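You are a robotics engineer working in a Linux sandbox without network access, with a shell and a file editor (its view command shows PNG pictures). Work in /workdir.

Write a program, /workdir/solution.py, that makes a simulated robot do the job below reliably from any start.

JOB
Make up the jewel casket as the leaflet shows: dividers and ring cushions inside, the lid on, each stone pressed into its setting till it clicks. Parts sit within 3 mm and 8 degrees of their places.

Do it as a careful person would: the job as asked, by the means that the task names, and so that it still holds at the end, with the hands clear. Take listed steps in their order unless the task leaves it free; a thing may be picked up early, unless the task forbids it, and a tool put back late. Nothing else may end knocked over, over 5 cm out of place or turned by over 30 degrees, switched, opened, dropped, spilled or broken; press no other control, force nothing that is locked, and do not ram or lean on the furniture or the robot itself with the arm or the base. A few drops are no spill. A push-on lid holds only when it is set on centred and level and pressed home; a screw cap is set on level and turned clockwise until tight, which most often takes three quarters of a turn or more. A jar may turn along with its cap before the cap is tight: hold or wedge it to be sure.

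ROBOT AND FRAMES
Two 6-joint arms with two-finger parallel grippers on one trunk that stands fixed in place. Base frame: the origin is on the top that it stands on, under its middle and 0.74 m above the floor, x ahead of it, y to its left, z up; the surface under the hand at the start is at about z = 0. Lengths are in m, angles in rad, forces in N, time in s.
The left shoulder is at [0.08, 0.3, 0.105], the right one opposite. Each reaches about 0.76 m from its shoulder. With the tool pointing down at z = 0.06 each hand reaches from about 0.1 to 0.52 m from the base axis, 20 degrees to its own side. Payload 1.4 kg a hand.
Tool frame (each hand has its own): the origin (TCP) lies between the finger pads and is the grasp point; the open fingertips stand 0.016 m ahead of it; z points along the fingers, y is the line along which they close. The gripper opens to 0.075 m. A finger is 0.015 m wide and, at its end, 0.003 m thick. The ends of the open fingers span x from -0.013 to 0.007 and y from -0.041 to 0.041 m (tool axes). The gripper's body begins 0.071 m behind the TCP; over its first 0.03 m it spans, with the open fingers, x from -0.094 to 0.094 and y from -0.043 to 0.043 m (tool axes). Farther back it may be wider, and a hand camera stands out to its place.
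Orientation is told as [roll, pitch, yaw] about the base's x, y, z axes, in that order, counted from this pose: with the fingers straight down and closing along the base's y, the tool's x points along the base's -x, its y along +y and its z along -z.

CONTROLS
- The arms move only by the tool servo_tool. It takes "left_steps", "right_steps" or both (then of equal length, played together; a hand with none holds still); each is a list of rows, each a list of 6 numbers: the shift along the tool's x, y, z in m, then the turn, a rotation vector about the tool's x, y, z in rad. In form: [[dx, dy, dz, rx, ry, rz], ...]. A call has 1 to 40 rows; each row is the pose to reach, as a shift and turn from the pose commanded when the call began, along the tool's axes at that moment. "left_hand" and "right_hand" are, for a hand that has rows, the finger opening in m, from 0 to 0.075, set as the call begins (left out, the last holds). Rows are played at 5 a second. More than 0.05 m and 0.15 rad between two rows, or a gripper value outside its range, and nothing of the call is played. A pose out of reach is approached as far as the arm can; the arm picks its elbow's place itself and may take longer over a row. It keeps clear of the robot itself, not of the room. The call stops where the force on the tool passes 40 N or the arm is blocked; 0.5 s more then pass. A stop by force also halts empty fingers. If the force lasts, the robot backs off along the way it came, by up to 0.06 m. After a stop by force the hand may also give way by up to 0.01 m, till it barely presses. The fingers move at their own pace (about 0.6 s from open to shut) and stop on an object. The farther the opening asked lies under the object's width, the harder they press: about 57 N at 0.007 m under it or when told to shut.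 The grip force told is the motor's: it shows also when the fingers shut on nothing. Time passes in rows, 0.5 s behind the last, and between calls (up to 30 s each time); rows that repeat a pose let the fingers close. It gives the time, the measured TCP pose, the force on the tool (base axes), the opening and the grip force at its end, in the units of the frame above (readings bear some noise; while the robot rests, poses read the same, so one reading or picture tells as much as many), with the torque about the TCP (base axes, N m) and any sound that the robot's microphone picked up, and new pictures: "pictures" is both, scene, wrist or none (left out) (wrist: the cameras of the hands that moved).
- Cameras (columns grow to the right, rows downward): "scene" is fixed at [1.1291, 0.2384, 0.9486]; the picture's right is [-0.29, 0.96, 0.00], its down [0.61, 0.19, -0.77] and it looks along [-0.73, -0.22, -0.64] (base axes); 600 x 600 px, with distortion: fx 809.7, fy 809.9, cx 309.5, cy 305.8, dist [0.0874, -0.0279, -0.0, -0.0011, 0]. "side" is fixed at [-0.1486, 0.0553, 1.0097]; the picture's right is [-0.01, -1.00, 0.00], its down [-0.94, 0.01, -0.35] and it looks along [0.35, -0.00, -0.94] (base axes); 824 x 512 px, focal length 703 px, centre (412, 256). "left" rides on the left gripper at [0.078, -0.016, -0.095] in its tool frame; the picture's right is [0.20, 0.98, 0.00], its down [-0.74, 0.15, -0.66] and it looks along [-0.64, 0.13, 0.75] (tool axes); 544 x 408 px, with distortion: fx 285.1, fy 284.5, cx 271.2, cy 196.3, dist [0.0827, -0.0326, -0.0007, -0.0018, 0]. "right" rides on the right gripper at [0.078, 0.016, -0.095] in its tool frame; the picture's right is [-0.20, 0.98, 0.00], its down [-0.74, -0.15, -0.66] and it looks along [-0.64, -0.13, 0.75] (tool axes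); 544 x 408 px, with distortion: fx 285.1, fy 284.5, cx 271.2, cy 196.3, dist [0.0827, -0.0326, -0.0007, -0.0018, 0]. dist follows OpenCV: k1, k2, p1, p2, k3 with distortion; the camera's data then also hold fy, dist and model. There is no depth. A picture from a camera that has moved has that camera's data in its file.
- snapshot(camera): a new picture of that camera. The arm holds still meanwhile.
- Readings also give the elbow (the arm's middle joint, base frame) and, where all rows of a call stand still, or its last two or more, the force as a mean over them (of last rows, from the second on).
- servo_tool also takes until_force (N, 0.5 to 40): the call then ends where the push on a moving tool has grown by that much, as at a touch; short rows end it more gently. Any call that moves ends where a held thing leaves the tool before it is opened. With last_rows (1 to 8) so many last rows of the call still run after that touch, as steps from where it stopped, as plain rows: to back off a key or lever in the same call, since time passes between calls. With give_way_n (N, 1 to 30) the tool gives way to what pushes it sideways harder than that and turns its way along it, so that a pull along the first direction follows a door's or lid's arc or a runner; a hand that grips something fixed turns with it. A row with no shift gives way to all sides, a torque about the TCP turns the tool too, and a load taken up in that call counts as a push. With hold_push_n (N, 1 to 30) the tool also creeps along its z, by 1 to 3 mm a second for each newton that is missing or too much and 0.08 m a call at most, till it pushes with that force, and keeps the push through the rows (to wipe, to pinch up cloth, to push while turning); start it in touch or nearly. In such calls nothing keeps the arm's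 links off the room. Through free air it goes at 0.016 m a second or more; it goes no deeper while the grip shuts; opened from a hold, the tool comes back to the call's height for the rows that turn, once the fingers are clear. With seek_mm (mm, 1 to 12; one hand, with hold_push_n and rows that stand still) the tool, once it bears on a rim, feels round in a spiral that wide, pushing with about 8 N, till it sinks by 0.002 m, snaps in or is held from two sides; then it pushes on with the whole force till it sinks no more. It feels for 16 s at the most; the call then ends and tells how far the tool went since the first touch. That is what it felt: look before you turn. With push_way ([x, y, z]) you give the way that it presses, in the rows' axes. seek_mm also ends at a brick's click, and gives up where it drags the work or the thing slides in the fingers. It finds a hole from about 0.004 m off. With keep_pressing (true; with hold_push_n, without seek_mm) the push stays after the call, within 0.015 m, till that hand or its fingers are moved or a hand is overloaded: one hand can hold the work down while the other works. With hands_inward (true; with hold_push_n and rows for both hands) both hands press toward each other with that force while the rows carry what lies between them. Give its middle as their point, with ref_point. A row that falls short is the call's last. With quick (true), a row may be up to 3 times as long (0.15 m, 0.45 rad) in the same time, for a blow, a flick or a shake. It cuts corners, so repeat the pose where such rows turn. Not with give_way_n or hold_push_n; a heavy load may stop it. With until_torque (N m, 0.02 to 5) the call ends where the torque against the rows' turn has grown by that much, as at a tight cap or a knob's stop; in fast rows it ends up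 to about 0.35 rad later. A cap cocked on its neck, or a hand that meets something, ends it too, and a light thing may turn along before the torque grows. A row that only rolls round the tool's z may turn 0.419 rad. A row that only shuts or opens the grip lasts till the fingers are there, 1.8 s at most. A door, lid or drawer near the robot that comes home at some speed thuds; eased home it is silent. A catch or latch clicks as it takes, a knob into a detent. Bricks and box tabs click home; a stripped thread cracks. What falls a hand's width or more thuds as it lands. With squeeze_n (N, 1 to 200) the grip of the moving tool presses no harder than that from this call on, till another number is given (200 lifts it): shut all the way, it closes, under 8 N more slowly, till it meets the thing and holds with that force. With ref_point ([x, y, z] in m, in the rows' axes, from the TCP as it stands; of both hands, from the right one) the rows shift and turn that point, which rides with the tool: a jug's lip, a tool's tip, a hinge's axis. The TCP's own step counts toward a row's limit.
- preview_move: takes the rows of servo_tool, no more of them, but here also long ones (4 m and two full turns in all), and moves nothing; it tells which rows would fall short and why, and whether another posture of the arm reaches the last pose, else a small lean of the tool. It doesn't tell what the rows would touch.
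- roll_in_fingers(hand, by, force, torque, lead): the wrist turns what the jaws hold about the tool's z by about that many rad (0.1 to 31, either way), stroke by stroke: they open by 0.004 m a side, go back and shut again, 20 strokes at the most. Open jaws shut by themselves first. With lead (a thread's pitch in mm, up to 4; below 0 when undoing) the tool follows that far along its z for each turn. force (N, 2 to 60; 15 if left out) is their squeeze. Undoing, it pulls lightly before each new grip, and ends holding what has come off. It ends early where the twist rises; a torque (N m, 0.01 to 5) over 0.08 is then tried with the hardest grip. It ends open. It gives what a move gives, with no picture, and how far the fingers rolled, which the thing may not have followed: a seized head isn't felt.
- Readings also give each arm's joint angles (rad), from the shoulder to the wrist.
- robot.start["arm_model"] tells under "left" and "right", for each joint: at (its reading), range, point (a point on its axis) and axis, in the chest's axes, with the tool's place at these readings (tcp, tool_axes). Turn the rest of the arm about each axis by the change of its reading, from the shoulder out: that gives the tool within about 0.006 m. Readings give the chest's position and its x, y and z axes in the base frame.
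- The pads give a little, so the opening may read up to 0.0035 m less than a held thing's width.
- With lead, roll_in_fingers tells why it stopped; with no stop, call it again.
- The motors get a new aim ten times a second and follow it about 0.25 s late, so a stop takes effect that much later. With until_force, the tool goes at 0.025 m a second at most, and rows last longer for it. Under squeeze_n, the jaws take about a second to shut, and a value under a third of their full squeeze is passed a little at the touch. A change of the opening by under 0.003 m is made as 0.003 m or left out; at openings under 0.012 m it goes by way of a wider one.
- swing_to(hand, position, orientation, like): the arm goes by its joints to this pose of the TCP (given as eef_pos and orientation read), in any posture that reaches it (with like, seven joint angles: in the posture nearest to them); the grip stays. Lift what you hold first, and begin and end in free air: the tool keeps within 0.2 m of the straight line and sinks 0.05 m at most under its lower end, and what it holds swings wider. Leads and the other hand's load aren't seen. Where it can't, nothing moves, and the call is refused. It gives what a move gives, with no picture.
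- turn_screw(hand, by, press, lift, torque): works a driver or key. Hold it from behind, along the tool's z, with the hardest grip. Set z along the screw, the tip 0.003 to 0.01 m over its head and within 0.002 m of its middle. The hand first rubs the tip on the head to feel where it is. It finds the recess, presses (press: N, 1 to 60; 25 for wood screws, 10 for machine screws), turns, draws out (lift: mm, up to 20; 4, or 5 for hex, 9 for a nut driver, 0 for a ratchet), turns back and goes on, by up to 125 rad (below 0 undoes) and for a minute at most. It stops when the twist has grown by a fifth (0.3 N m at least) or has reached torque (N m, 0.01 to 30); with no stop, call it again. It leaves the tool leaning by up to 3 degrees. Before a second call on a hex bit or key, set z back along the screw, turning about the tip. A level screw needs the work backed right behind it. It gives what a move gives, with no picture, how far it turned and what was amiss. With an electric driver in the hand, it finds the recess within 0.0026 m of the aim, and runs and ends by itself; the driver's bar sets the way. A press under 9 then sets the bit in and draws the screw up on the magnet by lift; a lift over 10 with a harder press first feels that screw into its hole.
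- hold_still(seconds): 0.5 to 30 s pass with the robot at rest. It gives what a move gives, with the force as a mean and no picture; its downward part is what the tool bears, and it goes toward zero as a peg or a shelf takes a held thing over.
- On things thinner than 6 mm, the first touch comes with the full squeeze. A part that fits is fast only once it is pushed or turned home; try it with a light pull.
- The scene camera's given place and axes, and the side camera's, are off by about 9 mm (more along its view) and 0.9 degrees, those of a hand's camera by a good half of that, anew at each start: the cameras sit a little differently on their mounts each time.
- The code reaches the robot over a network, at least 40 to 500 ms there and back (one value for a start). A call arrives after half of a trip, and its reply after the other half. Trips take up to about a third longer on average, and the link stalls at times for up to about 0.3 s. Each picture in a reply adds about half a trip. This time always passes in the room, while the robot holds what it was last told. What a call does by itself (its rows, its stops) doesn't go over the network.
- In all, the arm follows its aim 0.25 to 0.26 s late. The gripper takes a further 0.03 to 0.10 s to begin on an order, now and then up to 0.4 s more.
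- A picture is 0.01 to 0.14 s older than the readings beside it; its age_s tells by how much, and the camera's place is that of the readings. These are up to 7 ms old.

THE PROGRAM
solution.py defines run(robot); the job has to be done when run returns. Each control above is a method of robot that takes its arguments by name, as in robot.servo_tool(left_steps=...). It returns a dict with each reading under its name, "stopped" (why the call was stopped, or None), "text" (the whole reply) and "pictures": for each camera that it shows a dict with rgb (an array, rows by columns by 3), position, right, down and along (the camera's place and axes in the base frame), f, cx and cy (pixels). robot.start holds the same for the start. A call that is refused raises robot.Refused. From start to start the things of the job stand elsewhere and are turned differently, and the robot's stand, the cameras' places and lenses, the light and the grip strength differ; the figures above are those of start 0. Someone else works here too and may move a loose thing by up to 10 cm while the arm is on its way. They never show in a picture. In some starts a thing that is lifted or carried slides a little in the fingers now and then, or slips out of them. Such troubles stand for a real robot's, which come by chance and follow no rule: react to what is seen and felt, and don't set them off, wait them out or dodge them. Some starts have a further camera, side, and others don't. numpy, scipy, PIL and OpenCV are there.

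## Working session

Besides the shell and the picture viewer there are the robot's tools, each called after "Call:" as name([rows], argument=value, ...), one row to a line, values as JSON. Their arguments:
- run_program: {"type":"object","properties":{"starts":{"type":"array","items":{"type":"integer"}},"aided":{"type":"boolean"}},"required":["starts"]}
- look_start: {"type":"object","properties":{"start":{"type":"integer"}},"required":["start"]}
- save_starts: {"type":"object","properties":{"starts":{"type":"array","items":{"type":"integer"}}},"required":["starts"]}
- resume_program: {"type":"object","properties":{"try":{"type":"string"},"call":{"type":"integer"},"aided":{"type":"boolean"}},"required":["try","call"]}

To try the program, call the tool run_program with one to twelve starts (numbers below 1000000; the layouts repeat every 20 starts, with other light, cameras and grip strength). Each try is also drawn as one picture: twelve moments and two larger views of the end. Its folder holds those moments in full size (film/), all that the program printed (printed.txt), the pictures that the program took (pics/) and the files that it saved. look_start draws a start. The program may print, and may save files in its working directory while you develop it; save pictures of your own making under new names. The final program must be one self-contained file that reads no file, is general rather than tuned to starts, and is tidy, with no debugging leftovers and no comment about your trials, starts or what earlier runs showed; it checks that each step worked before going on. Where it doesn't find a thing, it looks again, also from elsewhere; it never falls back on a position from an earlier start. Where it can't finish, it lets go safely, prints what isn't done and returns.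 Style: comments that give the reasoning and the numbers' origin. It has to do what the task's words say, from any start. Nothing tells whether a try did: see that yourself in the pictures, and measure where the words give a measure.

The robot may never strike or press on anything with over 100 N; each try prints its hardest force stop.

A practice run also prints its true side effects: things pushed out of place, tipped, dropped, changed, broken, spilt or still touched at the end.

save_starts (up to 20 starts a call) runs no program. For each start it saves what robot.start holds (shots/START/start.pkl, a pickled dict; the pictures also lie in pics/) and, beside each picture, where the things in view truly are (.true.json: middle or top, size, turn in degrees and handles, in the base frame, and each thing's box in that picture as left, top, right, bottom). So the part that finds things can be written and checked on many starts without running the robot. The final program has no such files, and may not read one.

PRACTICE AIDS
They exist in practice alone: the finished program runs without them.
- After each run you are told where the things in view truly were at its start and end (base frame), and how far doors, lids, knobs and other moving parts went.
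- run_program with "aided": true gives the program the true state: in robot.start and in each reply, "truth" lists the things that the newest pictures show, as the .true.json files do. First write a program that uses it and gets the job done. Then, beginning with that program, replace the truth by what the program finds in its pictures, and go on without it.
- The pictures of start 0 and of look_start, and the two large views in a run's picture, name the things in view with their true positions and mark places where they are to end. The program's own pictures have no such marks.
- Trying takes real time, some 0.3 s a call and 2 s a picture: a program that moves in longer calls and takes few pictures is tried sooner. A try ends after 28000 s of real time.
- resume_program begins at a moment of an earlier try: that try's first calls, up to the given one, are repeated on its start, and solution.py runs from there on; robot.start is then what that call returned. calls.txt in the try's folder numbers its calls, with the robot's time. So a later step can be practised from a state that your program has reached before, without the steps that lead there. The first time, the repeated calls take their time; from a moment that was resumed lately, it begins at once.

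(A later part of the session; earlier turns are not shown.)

```bash
cd /workdir; ls runs/011_start8; wc runs/011_start8/trace.txt; grep -v '^ *[0-9]*     track' runs/011_start8/trace.txt | head -230 | cut -c1-200
```

```text
calls.txt
film
film.png
log.pkl
pics
printed.txt
solution.py
trace.txt
  1472  22451 132204 runs/011_start8/trace.txt
  28     new kind=lapis at=[-24.6 -95.2  19.0]
  28     new kind=lid at=[  61.7 -175.6   27.3]
  28     new kind=turquoise at=[-102.1 -191.4   19.0]
  28     new kind=turquoise at=[ -14.3 -232.8   19.0]
  28     new kind=turquoise at=[-155.0  -94.7    7.0]
  28     new kind=turquoise at=[ -54.6 -318.7    7.0]
  28     new kind=carnelian at=[-162.6   14.0    7.0]
  28     new kind=carnelian at=[  -2.4 -281.5   19.0]
  28     new kind=amethyst at=[  90.3 -303.9   19.0]
  28     new kind=cushion at=[-30.9 295.1  21.8]
  28     new kind=short divider at=[ 10.0 135.1  20.4]
  28     new kind=short divider at=[ 10.1 190.7  20.6]
  28     new kind=lapis at=[ 104.2 -271.1   19.0]
  28     new kind=cushion at=[ 37.4 298.3  21.8]
  33     new kind=long divider at=[-85.6 199.2  22.9]
  33 take kind=long divider at=[-85.6 199.2  22.9]
  33   pick l d[110.5  86.8  95.7] r[-0.5  0.1 18.6] at[ 25 298 160] est[-85.6 199.2  22.9] y-90 t0 true[-85 200  23] y-90 t0 score=3.96 lean=0 gap=19.0
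  36     casket lid=False n=0 share=0.0 at=[0.0 0.0 0.0 0.0 0.0 0.0]
  36   pick l d[  1.2 -12.5  21.3] r[-13.8 -19.1 108.7] at[-84 199  86] est[-84.7 199.7  23.0] y-90 t0 true[-85 200  23] y-90 t0 score=3.88 lean=0 gap=19.0
  40     locate kind=long divider tilt=0.2 n=174 share=0.87 q=0.77
  40   pick l d[-0.1  0.8  1.7] r[-0.1 -0.0 -0.5] at[-85 212  66] est[-84.9 199.6  23.0] y-90 t0 true[-85 200  23] y-90 t0 score=4.0 lean=0 gap=19.0
  42       lower l d[-0.4 -0.1  8.3] r[ 0.1  0.3 -0.2] F[0.0 0.2 0.8] sunk=2.3 aside=[0.0 0.0 0.0]
  43       lower l d[-0.0 -0.5  5.0] r[-0.3 -0.2  0.1] F[ 1.4 -1.0  0.6] sunk=3.3 aside=[0.0 0.0 0.0]
  44       lower l d[-0.4 -0.5  2.3] r[0.1 0.1 0.4] F[ 0.0  0.4 -0.4] sunk=2.7 aside=[0.0 0.0 0.0]
  45       lower l d[ 0.3 -0.5  0.3] r[-0.0 -0.0 -0.1] F[0.0 0.9 1.1] sunk=2.0 aside=[0.0 0.0 0.0]
  47   closed l d[ 0.4 -1.7 -1.4] r[ 0.2  0.3 -0.1] at[-85 210  33] gap=2.2 width=3.0
  48 put l d[-85.2 199.6  15.4] r[ 0.3  0.2 -0.1] at[-85 210  53] seat=0
  52     casket lid=False n=277 share=0.75 at=[ 0.1  0.5  0.6  0.0  0.0 -0.1]
  52     in hand n=47 share=1.0 q=0.98
  52   hold est[-0.8 -1.0 87.3] y-90 t0 true[-1 -1 88] y-90 t0 slid=[ 0.5  0.1 -0.4  0.1  0.2 -0.0]
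  54     casket lid=False n=286 share=0.73 at=[ 0.1  0.5  0.8  0.1  0.0 -0.1]
  54     in hand n=47 share=1.0 q=0.98
  54   hold est[-1.7  0.1 67.0] y-90 t1 true[-2  1 68] y-90 t0 slid=[ 0.5  0.1 -0.5  0.1  0.1 -0.0]
  55       lower l d[0.1 0.5 7.0] r[ 0.5 -0.4  0.1] F[ 0.5 -0.7 -0.4] sunk=3.7 aside=[0.0 0.0 0.0]
  56       lower l d[1.1 0.5 4.5] r[-0.0 -0.0  0.3] F[ 0.0 -0.4  0.0] sunk=2.5 aside=[0.0 0.0 0.0]
  57       lower l d[ 0.6 -0.2  1.6] r[-0.4  0.2 -0.1] F[-0.3 -0.8  0.6] sunk=3.0 aside=[0.0 0.0 0.0]
  58       lower l d[ 0.2  1.0 -0.2] r[-0.2 -0.1 -0.0] F[ 0.8 -0.1  0.4] sunk=1.8 aside=[0.0 0.0 0.0]
  59       wall l d[-0.2 -1.0 -1.5] r[-0.1  0.0 -0.0] F[ 0.9 -2.2  1.0]
  60       wall l d[-0.2 -0.2 -1.0] r[-0.3 -0.1 -0.0] F[-0.4 -0.6 -0.9]
  61       wall l d[-0.2  0.1 -0.9] r[-0.4 -0.1 -0.1] F[-0.5  0.2 -0.5]
  62       wall l d[-0.0  0.7 -0.8] r[-0.5 -0.1 -0.1] F[ 0.7  0.4 -1.3]
  63       lower l d[ 0.9 -1.2  1.9] r[-0.6  0.1  0.1] F[-0.8  0.6  0.0] sunk=0.5 aside=[0.0 0.0 0.0]
  64       lower l d[-0.1 -1.9 -0.4] r[-0.4  0.2  0.1] F[ 0.3 -0.9  0.5] sunk=2.3 aside=[0.0 0.0 0.0]
  66     casket lid=False n=286 share=0.67 at=[ 0.2  0.5  1.0  0.1  0.1 -0.0]
  67       lower l d[-0.0 -0.0 -0.2] r[0.1 0.2 0.0] F[-0.2 -1.9  0.5] sunk=4.0 aside=[0.0 0.0 0.0]
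  68       lower l d[-0.0  0.3  3.3] r[-0.4 -0.0  0.3] F[-0.9  2.0 -0.4] sunk=0.7 aside=[0.0 0.0 0.0]
  69       lower l d[-0.6  0.1 -0.6] r[0.1 0.1 0.0] F[-0.9  0.5  0.1] sunk=3.9 aside=[0.0 0.0 0.0]
  70       lower l d[ 0.2 -0.1 13.4] r[ 0.2 -0.1  0.1] F[ 0.9 -1.0 -0.2] sunk=2.0 aside=[0.0 0.0 0.0]
  71       lower l d[ 0.1 -0.2 10.9] r[ 0.1 -0.0 -0.1] F[ 1.7 -2.0  0.4] sunk=2.5 aside=[0.0 0.0 0.0]
  72       lower l d[0.1 0.1 7.8] r[-0.0 -0.1 -0.0] F[ 0.3 -1.0  0.9] sunk=3.2 aside=[0.0 0.0 0.0]
  73       lower l d[0.0 0.3 6.8] r[-0.0 -0.1 -0.0] F[ 0.2  0.5 -0.7] sunk=1.0 aside=[0.0 0.0 0.0]
  74       lower l d[0.1 0.1 5.2] r[-0.1 -0.2 -0.1] F[ 0.7 -1.0  0.8] sunk=1.5 aside=[0.0 0.0 0.0]
  75       lower l d[-0.4 -0.1  2.4] r[-0.1 -0.0  0.2] F[ 0.4 -0.6  1.3] sunk=2.8 aside=[0.0 0.0 0.0]
  76       lower l d[-0.5  0.3 -0.1] r[0.2 0.1 0.1] F[-0.2  0.5  0.0] sunk=2.6 aside=[0.0 0.0 0.0]
  76   in l d[-0.5  0.3 -0.1] r[0.2 0.1 0.1] at[ 0 11 38]
  82       lower l d[-0.1 -0.0 12.3] r[-0.1 -0.0  0.1] F[ 0.4 -0.5  0.4] sunk=2.0 aside=[0.0 0.0 0.0]
  83       lower l d[ 0.2 -0.2 10.9] r[-0.2 -0.1  0.1] F[-0.4 -0.2 -0.4] sunk=1.4 aside=[0.0 0.0 0.0]
  84       lower l d[ 0.1  0.1 10.0] r[-0.0 -0.1  0.1] F[-0.2 -0.3 -0.4] sunk=0.9 aside=[0.0 0.0 0.0]
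  85       lower l d[-0.4  0.4  8.8] r[0.1 0.0 0.1] F[-0.3 -0.1  0.1] sunk=1.3 aside=[0.0 0.0 0.0]
  86       lower l d[-0.2  0.3  7.3] r[0.2 0.1 0.1] F[ 0.3  0.2 -0.7] sunk=1.5 aside=[0.0 0.0 0.0]
  87       lower l d[ 0.4 -0.2  6.3] r[0.0 0.0 0.1] F[-0.1  0.5  0.2] sunk=1.0 aside=[0.0 0.0 0.0]
  88       lower l d[ 1.1 -1.0  3.3] r[-0.0 -0.0 -0.1] F[ 0.8 -0.6  1.5] sunk=3.0 aside=[0.0 0.0 0.0]
  89       lower l d[ 0.8 -0.9  2.9] r[-0.4 -0.3 -0.2] F[-0.1 -1.2  1.8] sunk=0.4 aside=[0.0 0.0 0.0]
  90       lower l d[ 0.3 -1.2  2.1] r[-0.5 -0.4  0.0] F[ 1.0 -1.3  4.9] sunk=0.7 aside=[0.0 0.0 0.0]
  91       lower l d[ 0.4 -0.9  2.9] r[0.1 0.0 0.1] F[-1.0  1.0  1.7] sunk=-0.7 aside=[0.0 0.0 0.0]
  92       lower l d[ 0.4 -1.1  2.4] r[0.0 0.0 0.0] F[0.6 1.0 4.2] sunk=0.5 aside=[0.0 0.0 0.0]
  93       lower l d[ 0.5 -1.1  2.4] r[0.0 0.0 0.1] F[ 1.2 -0.4  4.1] sunk=-0.0 aside=[0.0 0.0 0.0]
  95   top excess=-1.6
  96     casket lid=False n=299 share=0.74 at=[ 0.1  0.5  0.7  0.0  0.0 -0.1]
  96   done est[ 0.1  0.5 27.7] y90 t0 true[ 0  1 27] y-90 t0
  96 ** long divider: fitted
  96 take kind=short divider at=[  9.9 134.9  23.0]
  96   pick l d[ -22.2 -124.1   14.7] r[  0.2   1.1 -89.9] at[ 0 11 79] est[  9.9 134.9  23.0] y-180 t0 true[ 10 135  23] y0 t0 score=3.26 lean=0 gap=19.0
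 100     casket lid=False n=58 share=0.61 at=[ 0.1 -0.0  0.1  0.2  0.0 -0.1]
 100   pick l d[-12.2   0.5  20.1] r[-17.5 -14.8 -99.2] at[ 10 136  85] est[  9.8 135.0  23.0] y-180 t0 true[ 10 135  23] y0 t0 score=3.26 lean=0 gap=19.0
 104     casket lid=False n=81 share=0.78 at=[ 0.7 -0.0  0.1  0.0  0.0  0.2]
 104     locate kind=short divider tilt=0.0 n=116 share=0.77 q=0.7
 104   pick l d[-1.4  0.2  2.6] r[-0.1  0.1  0.4] at[ 21 135  67] est[ 10.2 135.0  23.0] y-180 t0 true[ 10 135  23] y0 t0 score=3.38 lean=0 gap=19.0
 106       lower l d[-0.3  0.1  8.4] r[0.0 0.4 0.1] F[-0.4 -0.9  0.5] sunk=3.0 aside=[0.0 0.0 0.0]
 107       lower l d[ 0.8 -0.0  4.9] r[ 0.0 -0.0  0.1] F[ 0.4 -0.3  0.3] sunk=3.5 aside=[0.0 0.0 0.0]
 108       lower l d[0.4 0.4 2.0] r[ 0.0 -0.2  0.1] F[ 0.2 -1.0  0.7] sunk=2.9 aside=[0.0 0.0 0.0]
 109       lower l d[0.3 0.2 0.9] r[ 0.0 -0.2  0.1] F[ 0.3  0.3 -0.3] sunk=1.1 aside=[0.0 0.0 0.0]
 110       lower l d[-0.4  1.0 -1.3] r[ 0.0  0.1 -0.2] F[ 1.4 -1.5  0.7] sunk=2.2 aside=[0.0 0.0 0.0]
 112   closed l d[ 0.9 -0.1 -2.7] r[-0.4 -0.1 -0.1] at[ 23 135  32] gap=2.2 width=3.0
 113 put l d[  8.8 158.5  10.2] r[0.1 0.5 0.1] at[ 21 136  47] seat=0
 117     casket lid=False n=252 share=0.72 at=[ 0.1  0.1  0.6  0.0  0.1 -0.0]
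 117     in hand n=44 share=0.88 q=0.83
 117   hold est[  1.9 -22.1  85.0] y-180 t0 true[  1 -22  86] y0 t0 slid=[ 0.2  0.1 -1.0  0.2  0.7  0.0]
 119     casket lid=False n=265 share=0.71 at=[-0.0  0.0  0.8  0.1  0.1  0.0]
 119     in hand n=43 share=0.86 q=0.8
 119   hold est[ -0.3 -20.1  66.4] y-180 t1 true[ -1 -20  67] y0 t1 slid=[ 0.1  0.1 -0.9  0.1  0.7  0.0]
 120       lower l d[-0.7 -0.5  5.5] r[-0.7  0.2 -0.1] F[ 0.9 -0.1  0.8] sunk=3.4 aside=[0.0 0.0 0.0]
 121       lower l d[-0.6 -0.1  4.3] r[-0.2 -0.0  0.3] F[ 0.7 -1.0  1.0] sunk=1.2 aside=[0.0 0.0 0.0]
 122       lower l d[0.5 0.2 3.0] r[-0.1 -0.3 -0.0] F[-0.4 -0.6  0.7] sunk=1.2 aside=[0.0 0.0 0.0]
 123       lower l d[ 0.2 -0.0  2.2] r[ 0.1 -0.1 -0.0] F[-0.4  0.7  0.4] sunk=0.9 aside=[0.0 0.0 0.0]
 124       lower l d[ 0.0 -0.2 -1.3] r[ 0.1 -0.0 -0.0] F[-0.3 -0.1  0.0] sunk=3.5 aside=[0.0 0.0 0.0]
 125       wall l d[ 0.5 -0.2 -2.7] r[ 0.1  0.3 -0.1] F[ 1.6 -1.5  0.8]
 126       wall l d[-0.3 -0.1 -2.1] r[0.2 0.1 0.0] F[ 0.3 -0.1 -0.6]
 127       wall l d[-1.3 -0.5 -0.5] r[-0.4 -0.8  0.2] F[2.8 0.6 0.8]
 128       wall l d[-1.8 -0.2  0.5] r[-0.4 -0.7  0.1] F[-0.6  0.4 -0.3]
 129       lower l d[ 0.2 -1.6  3.6] r[ 0.5 -0.7 -0.3] F[ 3.1 -1.9  1.1] sunk=0.9 aside=[0.0 0.0 0.0]
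 130       lower l d[ 0.5 -0.8  0.4] r[-0.0 -0.1 -0.1] F[ 0.9 -0.8  1.3] sunk=3.1 aside=[0.0 0.0 0.0]
 132     casket lid=False n=254 share=0.68 at=[-0.5  0.1  0.8  0.1  0.1 -0.0]
 133       lower l d[1.2 0.9 0.3] r[-0.2  0.3  0.2] F[ 2.5 -0.7  0.2] sunk=5.1 aside=[0.0 0.0 0.0]
 134       lower l d[ 0.5 -1.1  6.1] r[ 0.2 -1.2 -0.2] F[ 0.4 -0.1 -0.8] sunk=-0.8 aside=[0.0 0.0 0.0]
 135       lower l d[ 0.5 -0.3  1.2] r[ 0.2 -0.1  0.2] F[-1.5  2.1  0.4] sunk=5.0 aside=[0.0 0.0 0.0]
 136       lower l d[ 0.0 -0.2  0.5] r[-0.0  0.2 -0.2] F[-1.0 -0.4  0.4] sunk=0.7 aside=[0.0 0.0 0.0]
 137       lower l d[-0.2 -0.1 13.3] r[-0.0  0.1 -0.1] F[ 1.2 -0.5  0.0] sunk=3.2 aside=[0.0 0.0 0.0]
 138       lower l d[-0.2 -0.1  9.3] r[-0.0  0.1  0.0] F[ 1.3 -1.1 -0.5] sunk=4.0 aside=[0.0 0.0 0.0]
 139       lower l d[-0.1  0.1  7.1] r[-0.1  0.0  0.0] F[0.5 0.3 0.1] sunk=2.2 aside=[0.0 0.0 0.0]
 140       lower l d[ 0.2 -0.2  6.2] r[-0.2 -0.1  0.0] F[ 1.0 -1.4  1.2] sunk=0.9 aside=[0.0 0.0 0.0]
 141       lower l d[-0.0 -0.0  4.8] r[-0.2 -0.1  0.0] F[1.2 0.2 0.2] sunk=1.4 aside=[0.0 0.0 0.0]
 142       lower l d[-0.1 -0.2  4.0] r[-0.1  0.0  0.0] F[0.9 0.0 0.1] sunk=0.8 aside=[0.0 0.0 0.0]
 143       lower l d[ 0.1 -0.1  0.6] r[-0.2  0.0  0.1] F[ 1.5 -0.2  0.5] sunk=3.4 aside=[0.0 0.0 0.0]
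 144       lower l d[-0.2  0.1  0.2] r[ 0.2  0.0 -0.0] F[-0.8  1.2  1.4] sunk=0.4 aside=[0.0 0.0 0.0]
 144   in l d[-0.2  0.1  0.2] r[ 0.2  0.0 -0.0] at[ 10 -22  38]
 150       lower l d[-0.2  0.2 12.0] r[ 0.0  0.0 -0.0] F[0.1 1.1 0.3] sunk=0.8 aside=[0.0 0.0 0.0]
 151       lower l d[ 0.2 -0.1  9.5] r[-0.1 -0.0 -0.1] F[-0.2  0.0 -0.5] sunk=2.4 aside=[0.0 0.0 0.0]
 152       lower l d[-0.2  0.1  7.3] r[-0.1 -0.0 -0.1] F[ 0.3 -0.8  0.2] sunk=2.3 aside=[0.0 0.0 0.0]
 153       lower l d[ 0.4 -0.6  5.9] r[-0.2 -0.2 -0.0] F[-0.3  0.3  0.4] sunk=1.4 aside=[0.0 0.0 0.0]
 154       lower l d[-0.5  0.1  3.4] r[-0.0  0.2  0.0] F[-1.9  1.6 -0.2] sunk=2.5 aside=[0.0 0.0 0.0]
 155       lower l d[-0.2 -0.2  3.2] r[-0.0  0.1 -0.0] F[-0.2  0.6  1.0] sunk=0.2 aside=[0.0 0.0 0.0]
 156       lower l d[-0.0  0.1  2.5] r[-0.1 -0.0 -0.0] F[-0.1 -0.2  5.9] sunk=0.7 aside=[0.0 0.0 0.0]
 157       lower l d[0.0 0.3 2.7] r[-0.2 -0.0  0.0] F[-1.3  1.8  0.8] sunk=-0.3 aside=[0.0 0.0 0.0]
 158       lower l d[-0.2  0.0  2.4] r[-0.0 -0.0 -0.1] F[-0.6  1.0  4.5] sunk=0.3 aside=[0.0 0.0 0.0]
 159       lower l d[-0.2 -0.2  2.5] r[-0.1 -0.0 -0.1] F[-0.8  0.0  4.1] sunk=-0.2 aside=[0.0 0.0 0.0]
 161   top excess=-1.5
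 162     casket lid=False n=257 share=0.7 at=[-0.6  0.0  0.8  0.1  0.1 -0.1]
 162   done est[ -0.6 -22.0  27.8] y-0 t0 true[ -1 -22  27] y0 t0
 162 ** short divider: fitted
 162 take kind=short divider at=[ 10.3 190.2  22.8]
 162   pick l d[ -15.3 -211.6   16.3] r[0.3 0.6 0.2] at[  7 -21  81] est[ 10.3 190.2  22.8] y-180 t0 true[ 10 190  23] y0 t0 score=3.38 lean=0 gap=19.0
 166   pick l d[-10.7   0.3  20.2] r[ -20.7  -12.4 -118.9] at[ 11 190  85] est[  9.8 189.9  22.9] y-180 t0 true[ 10 190  23] y0 t0 score=3.26 lean=0 gap=19.0
 170     casket lid=False n=0 share=0.0 at=[-0.6  0.0  0.0  0.0  0.0 -0.1]
 170     locate kind=short divider tilt=0.0 n=119 share=0.79 q=0.72
 170   pick l d[ 1.5 -0.6  3.2] r[-0.5 -0.4  0.4] at[ 24 189  68] est[ 10.1 189.9  22.9] y-180 t0 true[ 10 190  23] y0 t0 score=3.38 lean=0 gap=19.0
 172       lower l d[-0.2  0.3  6.3] r[ 0.3  0.2 -0.0] F[-0.4  0.6  0.5] sunk=3.3 aside=[0.0 0.0 0.0]
 173       lower l d[-0.3 -0.0  4.1] r[0.0 0.1 0.0] F[ 0.9 -0.2 -0.7] sunk=2.2 aside=[0.0 0.0 0.0]
 174       lower l d[ 0.7 -0.2  2.7] r[-0.1 -0.2 -0.0] F[0.4 0.4 0.5] sunk=1.4 aside=[0.0 0.0 0.0]
 175       lower l d[-0.3  0.5 -0.7] r[ 0.1 -0.2 -0.1] F[0.3 0.1 0.6] sunk=3.4 aside=[0.0 0.0 0.0]
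 177   closed l d[-0.6  1.2 -3.0] r[ 0.2 -0.1 -0.1] at[ 21 191  31] gap=2.2 width=3.0
 178 set down l d[ 70.6 351.4  15.9] r[  -0.6    0.6 -179.9] at[ 20 191  48] tilt=0
 183     casket lid=False n=17 share=0.94 at=[-0.4  0.2 -0.0 -0.0  0.0 -0.3]
 183     in hand n=49 share=1.0 q=0.95
 183   hold est[ -39.5 -161.5   54.9] y-0 t0 true[ -40 -161   55] y180 t1 slid=[-0.1  0.1  0.0 -0.0  0.4 -0.0]
 185       lower l d[-0.7 -0.4  0.6] r[-0.3  0.0  0.1] F[-1.3  4.4 -0.3] sunk=2.7 aside=[0.0 0.0 0.0]
 186       lower l d[-0.2 -1.2  1.3] r[-0.6 -0.1  0.0] F[ 2.1 -4.0  1.2] sunk=-0.6 aside=[0.0 0.0 0.0]
 187       lower l d[-0.4 -0.8  0.8] r[0.1 0.1 0.0] F[0.1 2.2 0.8] sunk=0.4 aside=[0.0 0.0 0.0]
 188       lower l d[-0.1 -0.6  0.9] r[0.1 0.1 0.0] F[-0.7  1.4  0.7] sunk=-0.0 aside=[0.0 0.0 0.0]
 192     casket lid=False n=13 share=0.87 at=[-0.4  0.3  0.0 -0.0  0.0 -0.2]
 192 take kind=short divider at=[ -41.3 -161.2   23.0]
 192   pick l d[ 1.1  0.2 -2.9] r[-0.1  0.2 -0.0] at[ -52 -161   62] est[ -41.3 -161.2   23.0] y0 t0 true[ -41 -161   23] y-180 t0 score=3.38 lean=0 gap=19.0
 196     casket lid=False n=0 share=0.0 at=[-0.6  0.0  0.0  0.0  0.0 -0.1]
 196   pick r d[ -75.8 -240.7   94.7] r[ -0.1  -0.2 -34.6] at[-105 -402  159] est[ -40.8 -161.1   23.0] y0 t0 true[ -41 -161   23] y-180 t0 score=3.31 lean=0 gap=19.0
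 202     casket lid=False n=41 share=0.95 at=[-0.3  0.3  0.1 -0.0  0.0  0.0]
 202     locate kind=short divider tilt=0.1 n=146 share=0.95 q=0.92
 202   pick r d[ 3.5 -0.2  1.8] r[ 0.2 -0.4 -0.0] at[ -25 -161   66] est[ -40.8 -160.9   23.0] y-0 t0 true[ -41 -161   23] y-180 t0 score=3.38 lean=0 gap=19.0
 204       lower r d[-0.2 -0.6  8.7] r[-0.0  0.1  0.0] F[-2.4 -1.0 -0.7] sunk=4.0 aside=[0.0 0.0 0.0]
 205       lower r d[0.1 0.1 7.7] r[-0.0  0.1 -0.0] F[0.0 0.3 0.3] sunk=1.0 aside=[0.0 0.0 0.0]
 206       lower r d[-0.5  0.4  4.3] r[-0.0  0.1 -0.0] F[ 0.3 -0.1 -1.0] sunk=3.4 aside=[0.0 0.0 0.0]
 207       lower r d[-0.2  0.5  2.0] r[ 0.1 -0.1  0.0] F[ 0.1 -0.6  0.0] sunk=2.3 aside=[0.0 0.0 0.0]
 208       lower r d[-0.2  0.4 -0.1] r[0.0 0.0 0.0] F[0.3 0.0 0.3] sunk=2.1 aside=[0.0 0.0 0.0]
 210   closed r d[-0.7  0.7 -0.2] r[ 0.0  0.0 -0.1] at[ -30 -160   34] gap=2.1 width=3.0
 211 put r d[ -41.4 -182.7   13.0] r[-0.2  0.3 -0.0] at[ -30 -160   51] seat=1
 215     casket lid=False n=231 share=0.66 at=[-0.6  0.2  0.9 -0.0  0.0 -0.2]
 215     in hand n=40 share=0.82 q=0.8
 215   hold est[-2.4 21.9 84.0] y0 t0 true[-3 22 84] y-180 t0 slid=[ 0.4  0.0 -0.1 -0.0  0.1  0.0]
 217     casket lid=False n=233 share=0.65 at=[-0.7  0.2  0.7 -0.0  0.1 -0.1]
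 217     in hand n=44 share=0.9 q=0.88
 217   hold est[-1.0 22.9 71.3] y0 t0 true[-1 23 71] y-180 t0 slid=[ 0.4  0.0 -0.1 -0.0  0.1  0.0]
 218       lower r d[ 0.7 -0.7  5.6] r[-0.4  0.7 -0.5] F[ 0.8  1.2 -0.3] sunk=8.3 aside=[0.0 0.0 0.0]
 219       lower r d[-0.2  0.4  2.9] r[-0.1 -0.1 -0.0] F[ 1.2  0.7 -1.0] sunk=2.7 aside=[0.0 0.0 0.0]
 220       lower r d[-0.6 -0.1 -0.8] r[-0.1 -0.1 -0.0] F[ 0.5  1.5 -0.6] sunk=3.7 aside=[0.0 0.0 0.0]
 221       wall r d[ 0.8 -0.4 -0.9] r[-0.1 -0.1  0.1] F[0.8 0.7 0.0]
 222       wall r d[-0.5 -0.2 -1.2] r[ 0.4 -0.5  0.0] F[1.8 0.6 0.0]
 223       wall r d[-1.3  0.2 -0.2] r[ 0.4 -0.6 -0.1] F[ 2.6  0.8 -0.7]
 224       wall r d[-1.4  0.5  0.7] r[ 0.2 -0.4  0.1] F[ 0.5  0.0 -0.7]
 225       lower r d[-0.0  1.4  3.7] r[-0.5 -0.4  0.4] F[-1.2 -1.2 -0.2] sunk=0.9 aside=[0.0 0.0 0.0]
 226       lower r d[0.7 0.5 0.5] r[-0.2  0.2 -0.1] F[ 0.9 -0.7 -0.2] sunk=3.2 aside=[0.0 0.0 0.0]
 227       lower r d[ 1.0 -0.4 -2.0] r[-0.1  0.2 -0.2] F[0.8 0.5 1.2] sunk=2.6 aside=[0.0 0.0 0.0]
 229     casket lid=False n=206 share=0.54 at=[-0.5  0.2  0.6  0.0  0.1  0.0]
 230       lower r d[ 1.0 -0.5 -2.2] r[-0.1  0.4 -0.4] F[1.4 1.5 0.1] sunk=3.2 aside=[0.0 0.0 0.0]
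 231       lower r d[0.1 0.2 2.9] r[ 0.0 -1.1  0.4] F[-0.8 -1.1 -0.4] sunk=-0.1 aside=[0.0 0.0 0.0]
 232       lower r d[ 0.2  0.4 -3.5] r[-0.3  0.3 -0.0] F[-1.7 -0.8 -0.6] sunk=6.4 aside=[0.0 0.0 0.0]
 233       lower r d[0.4 0.2 9.0] r[ 0.1  0.2 -0.0] F[ 1.2  1.7 -1.4] sunk=3.4 aside=[0.0 0.0 0.0]
 234       lower r d[-0.3 -0.4  6.4] r[ 0.2  0.0 -0.1] F[ 1.6  1.8 -0.3] sunk=2.7 aside=[0.0 0.0 0.0]
 235       lower r d[-0.3 -0.1  4.9] r[ 0.2  0.0 -0.1] F[ 0.9 -0.5 -0.7] sunk=1.5 aside=[0.0 0.0 0.0]
 236       lower r d[-0.2 -0.1  3.8] r[ 0.2 -0.0  0.1] F[ 0.7 -0.5  0.2] sunk=1.0 aside=[0.0 0.0 0.0]
 237       lower r d[-0.4 -0.3  2.7] r[0.1 0.1 0.1] F[-0.9 -1.5 -0.2] sunk=1.1 aside=[0.0 0.0 0.0]
 238       lower r d[-0.2 -0.1 -0.2] r[-0.1  0.1  0.0] F[ 0.1 -1.3  0.8] sunk=2.9 aside=[0.0 0.0 0.0]
 238   in r d[-0.2 -0.1 -0.2] r[-0.1  0.1  0.0] at[10 22 39]
 244       lower r d[ 0.4  0.2 11.8] r[-0.0  0.0  0.0] F[0.3 0.1 0.5] sunk=2.4 aside=[0.0 0.0 0.0]
 245       lower r d[-0.7 -0.8  8.2] r[-0.2  0.2  0.0] F[ 0.5  0.9 -0.7] sunk=3.6 aside=[0.0 0.0 0.0]
 246       lower r d[-0.2 -0.5  6.5] r[-0.0  0.0 -0.0] F[1.3 0.0 0.0] sunk=1.7 aside=[0.0 0.0 0.0]
 247       lower r d[0.9 0.4 4.8] r[ 0.2 -0.2 -0.1] F[3.8 3.2 1.0] sunk=1.7 aside=[0.0 0.0 0.0]
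 248       lower r d[0.1 0.2 3.2] r[ 0.1 -0.1 -0.0] F[1.5 0.4 2.0] sunk=1.6 aside=[0.0 0.0 0.0]
 249       lower r d[0.1 0.1 3.1] r[ 0.4 -0.4 -0.0] F[1.2 0.9 1.3] sunk=0.1 aside=[0.0 0.0 0.0]
 250       lower r d[0.5 0.2 2.8] r[-0.1 -0.0 -0.0] F[-0.3  0.6  5.1] sunk=0.3 aside=[0.0 0.0 0.0]
 251       lower r d[0.4 0.3 2.8] r[-0.1 -0.0 -0.0] F[0.3 0.5 5.3] sunk=0.0 aside=[0.0 0.0 0.0]
 253   top excess=-1.2
 254     casket lid=False n=242 share=0.64 at=[-0.9  0.2  0.7 -0.0  0.0  0.0]
 254   done est[-0.9 22.2 27.7] y0 t0 true[-1 22 27] y180 t0
 254 ** short divider: fitted
 254 take kind=cushion at=[-33.2 293.8  21.8]
 254   pick l d[-67.6 102.2  94.1] r[  0.3   0.4 -55.4] at[-101  396  162] est[-33.2 293.8  21.8] y0 t0 true[-32 295  22] y31 t0 score=3.83 lean=0 gap=55.0
 259     locate kind=cushion planes=[36] up=5 tilted=18 tilt=0
 259   pick l d[-1.2 -0.7 15.0] r[-20.1  -4.0 -40.6] at[-33 294  83] est[-32.2 294.4  21.9] y31 t0 true[-32 295  22] y31 t0 score=3.85 lean=0 gap=55.0
 263     locate kind=cushion planes=[36, 33] up=24 tilted=38 tilt=0
 263   pick l d[ 1.9 -2.1  2.6] r[ 0.0 -0.6 -0.2] at[-30 292  70] est[-32.2 294.5  21.9] y31 t0 true[-32 295  22] y31 t0 score=3.95 lean=0 gap=55.0
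 265       lower l d[-0.3  0.0  9.6] r[ 0.1 -0.1  0.2] F[-0.4 -0.7  0.4] sunk=3.6 aside=[0.0 0.0 0.0]
 266       lower l d[-0.6  0.9  5.8] r[ 0.2  0.7 -0.2] F[-0.7  0.0 -0.3] sunk=3.8 aside=[0.0 0.0 0.0]
 267       lower l d[0.5 0.5 4.0] r[ 0.1  0.0 -0.2] F[-0.1  0.1  0.8] sunk=1.8 aside=[0.0 0.0 0.0]
 268       lower l d[ 0.3 -0.1  1.5] r[-0.1 -0.1  0.1] F[ 0.6  0.0 -0.4] sunk=2.5 aside=[0.0 0.0 0.0]
 269       lower l d[ 0.6 -0.1  1.5] r[-0.1 -0.1  0.0] F[ 0.3 -0.4  0.6] sunk=0.1 aside=[0.0 0.0 0.0]
 270       lower l d[-1.8 -0.0 -3.1] r[-0.0  0.5  0.0] F[-0.3 -0.1  0.3] sunk=4.5 aside=[0.0 0.0 0.0]
 272   closed l d[-2.7  0.4 -2.5] r[0.2 0.8 0.1] at[-35 295  35] gap=34.0 width=39.0
 273 set down l d[-54.0  55.8  18.0] r[ -0.5   1.0 -79.0] at[-36 295  53] tilt=0
 277     casket lid=False n=0 share=0.0 at=[-0.9  0.2  0.0  0.0  0.0  0.0]
 277     in hand planes=26 cost=61
 277   hold est[ 20.5 240.7  55.1] y110 t0 true[ 21 241  55] y110 t1 slid=[-1.7  0.0  2.0 -5.4 -2.9 -5.7]
 279       lower l d[-1.6  0.3  4.4] r[0.1 0.7 0.2] F[-0.8  0.9  1.0] sunk=4.5 aside=[0.0 0.0 0.0]
 280       lower l d[ 1.2 -0.0  2.8] r[-0.0 -0.0  0.1] F[ 0.7  0.4 -0.5] sunk=1.6 aside=[0.0 0.0 0.0]
 281       lower l d[ 0.3 -0.3  0.6] r[-0.1 -0.2  0.2] F[-0.4 -0.2  0.9] sunk=2.2 aside=[0.0 0.0 0.0]
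 282       lower l d[-1.1  0.1 -0.4] r[ 0.0  0.1 -0.0] F[ 0.2  0.5 -0.5] sunk=1.0 aside=[0.0 0.0 0.0]
 286     casket lid=False n=0 share=0.0 at=[-0.9  0.2  0.0  0.0  0.0  0.0]
 286 take kind=cushion at=[ 17.3 242.2  21.8]
 286   pick l d[-2.4 -3.2 -4.8] r[ 0.1  0.3 -5.7] at[ 15 239  63] est[ 17.3 242.2  21.8] y116 t0 true[ 16 240  22] y110 t0 score=3.67 lean=0 gap=55.0
 290     locate kind=cushion planes=[36] up=7 tilted=20 tilt=0
 290   pick l d[ 0.7  1.3 16.4] r[ -15.5  -18.4 -118.8] at[ 16 242  84] est[ 15.6 241.0  21.9] y110 t0 true[ 16 240  22] y110 t0 score=3.71 lean=0 gap=55.0
 294     casket lid=False n=0 share=0.0 at=[-0.9  0.2  0.0  0.0  0.0  0.0]
```

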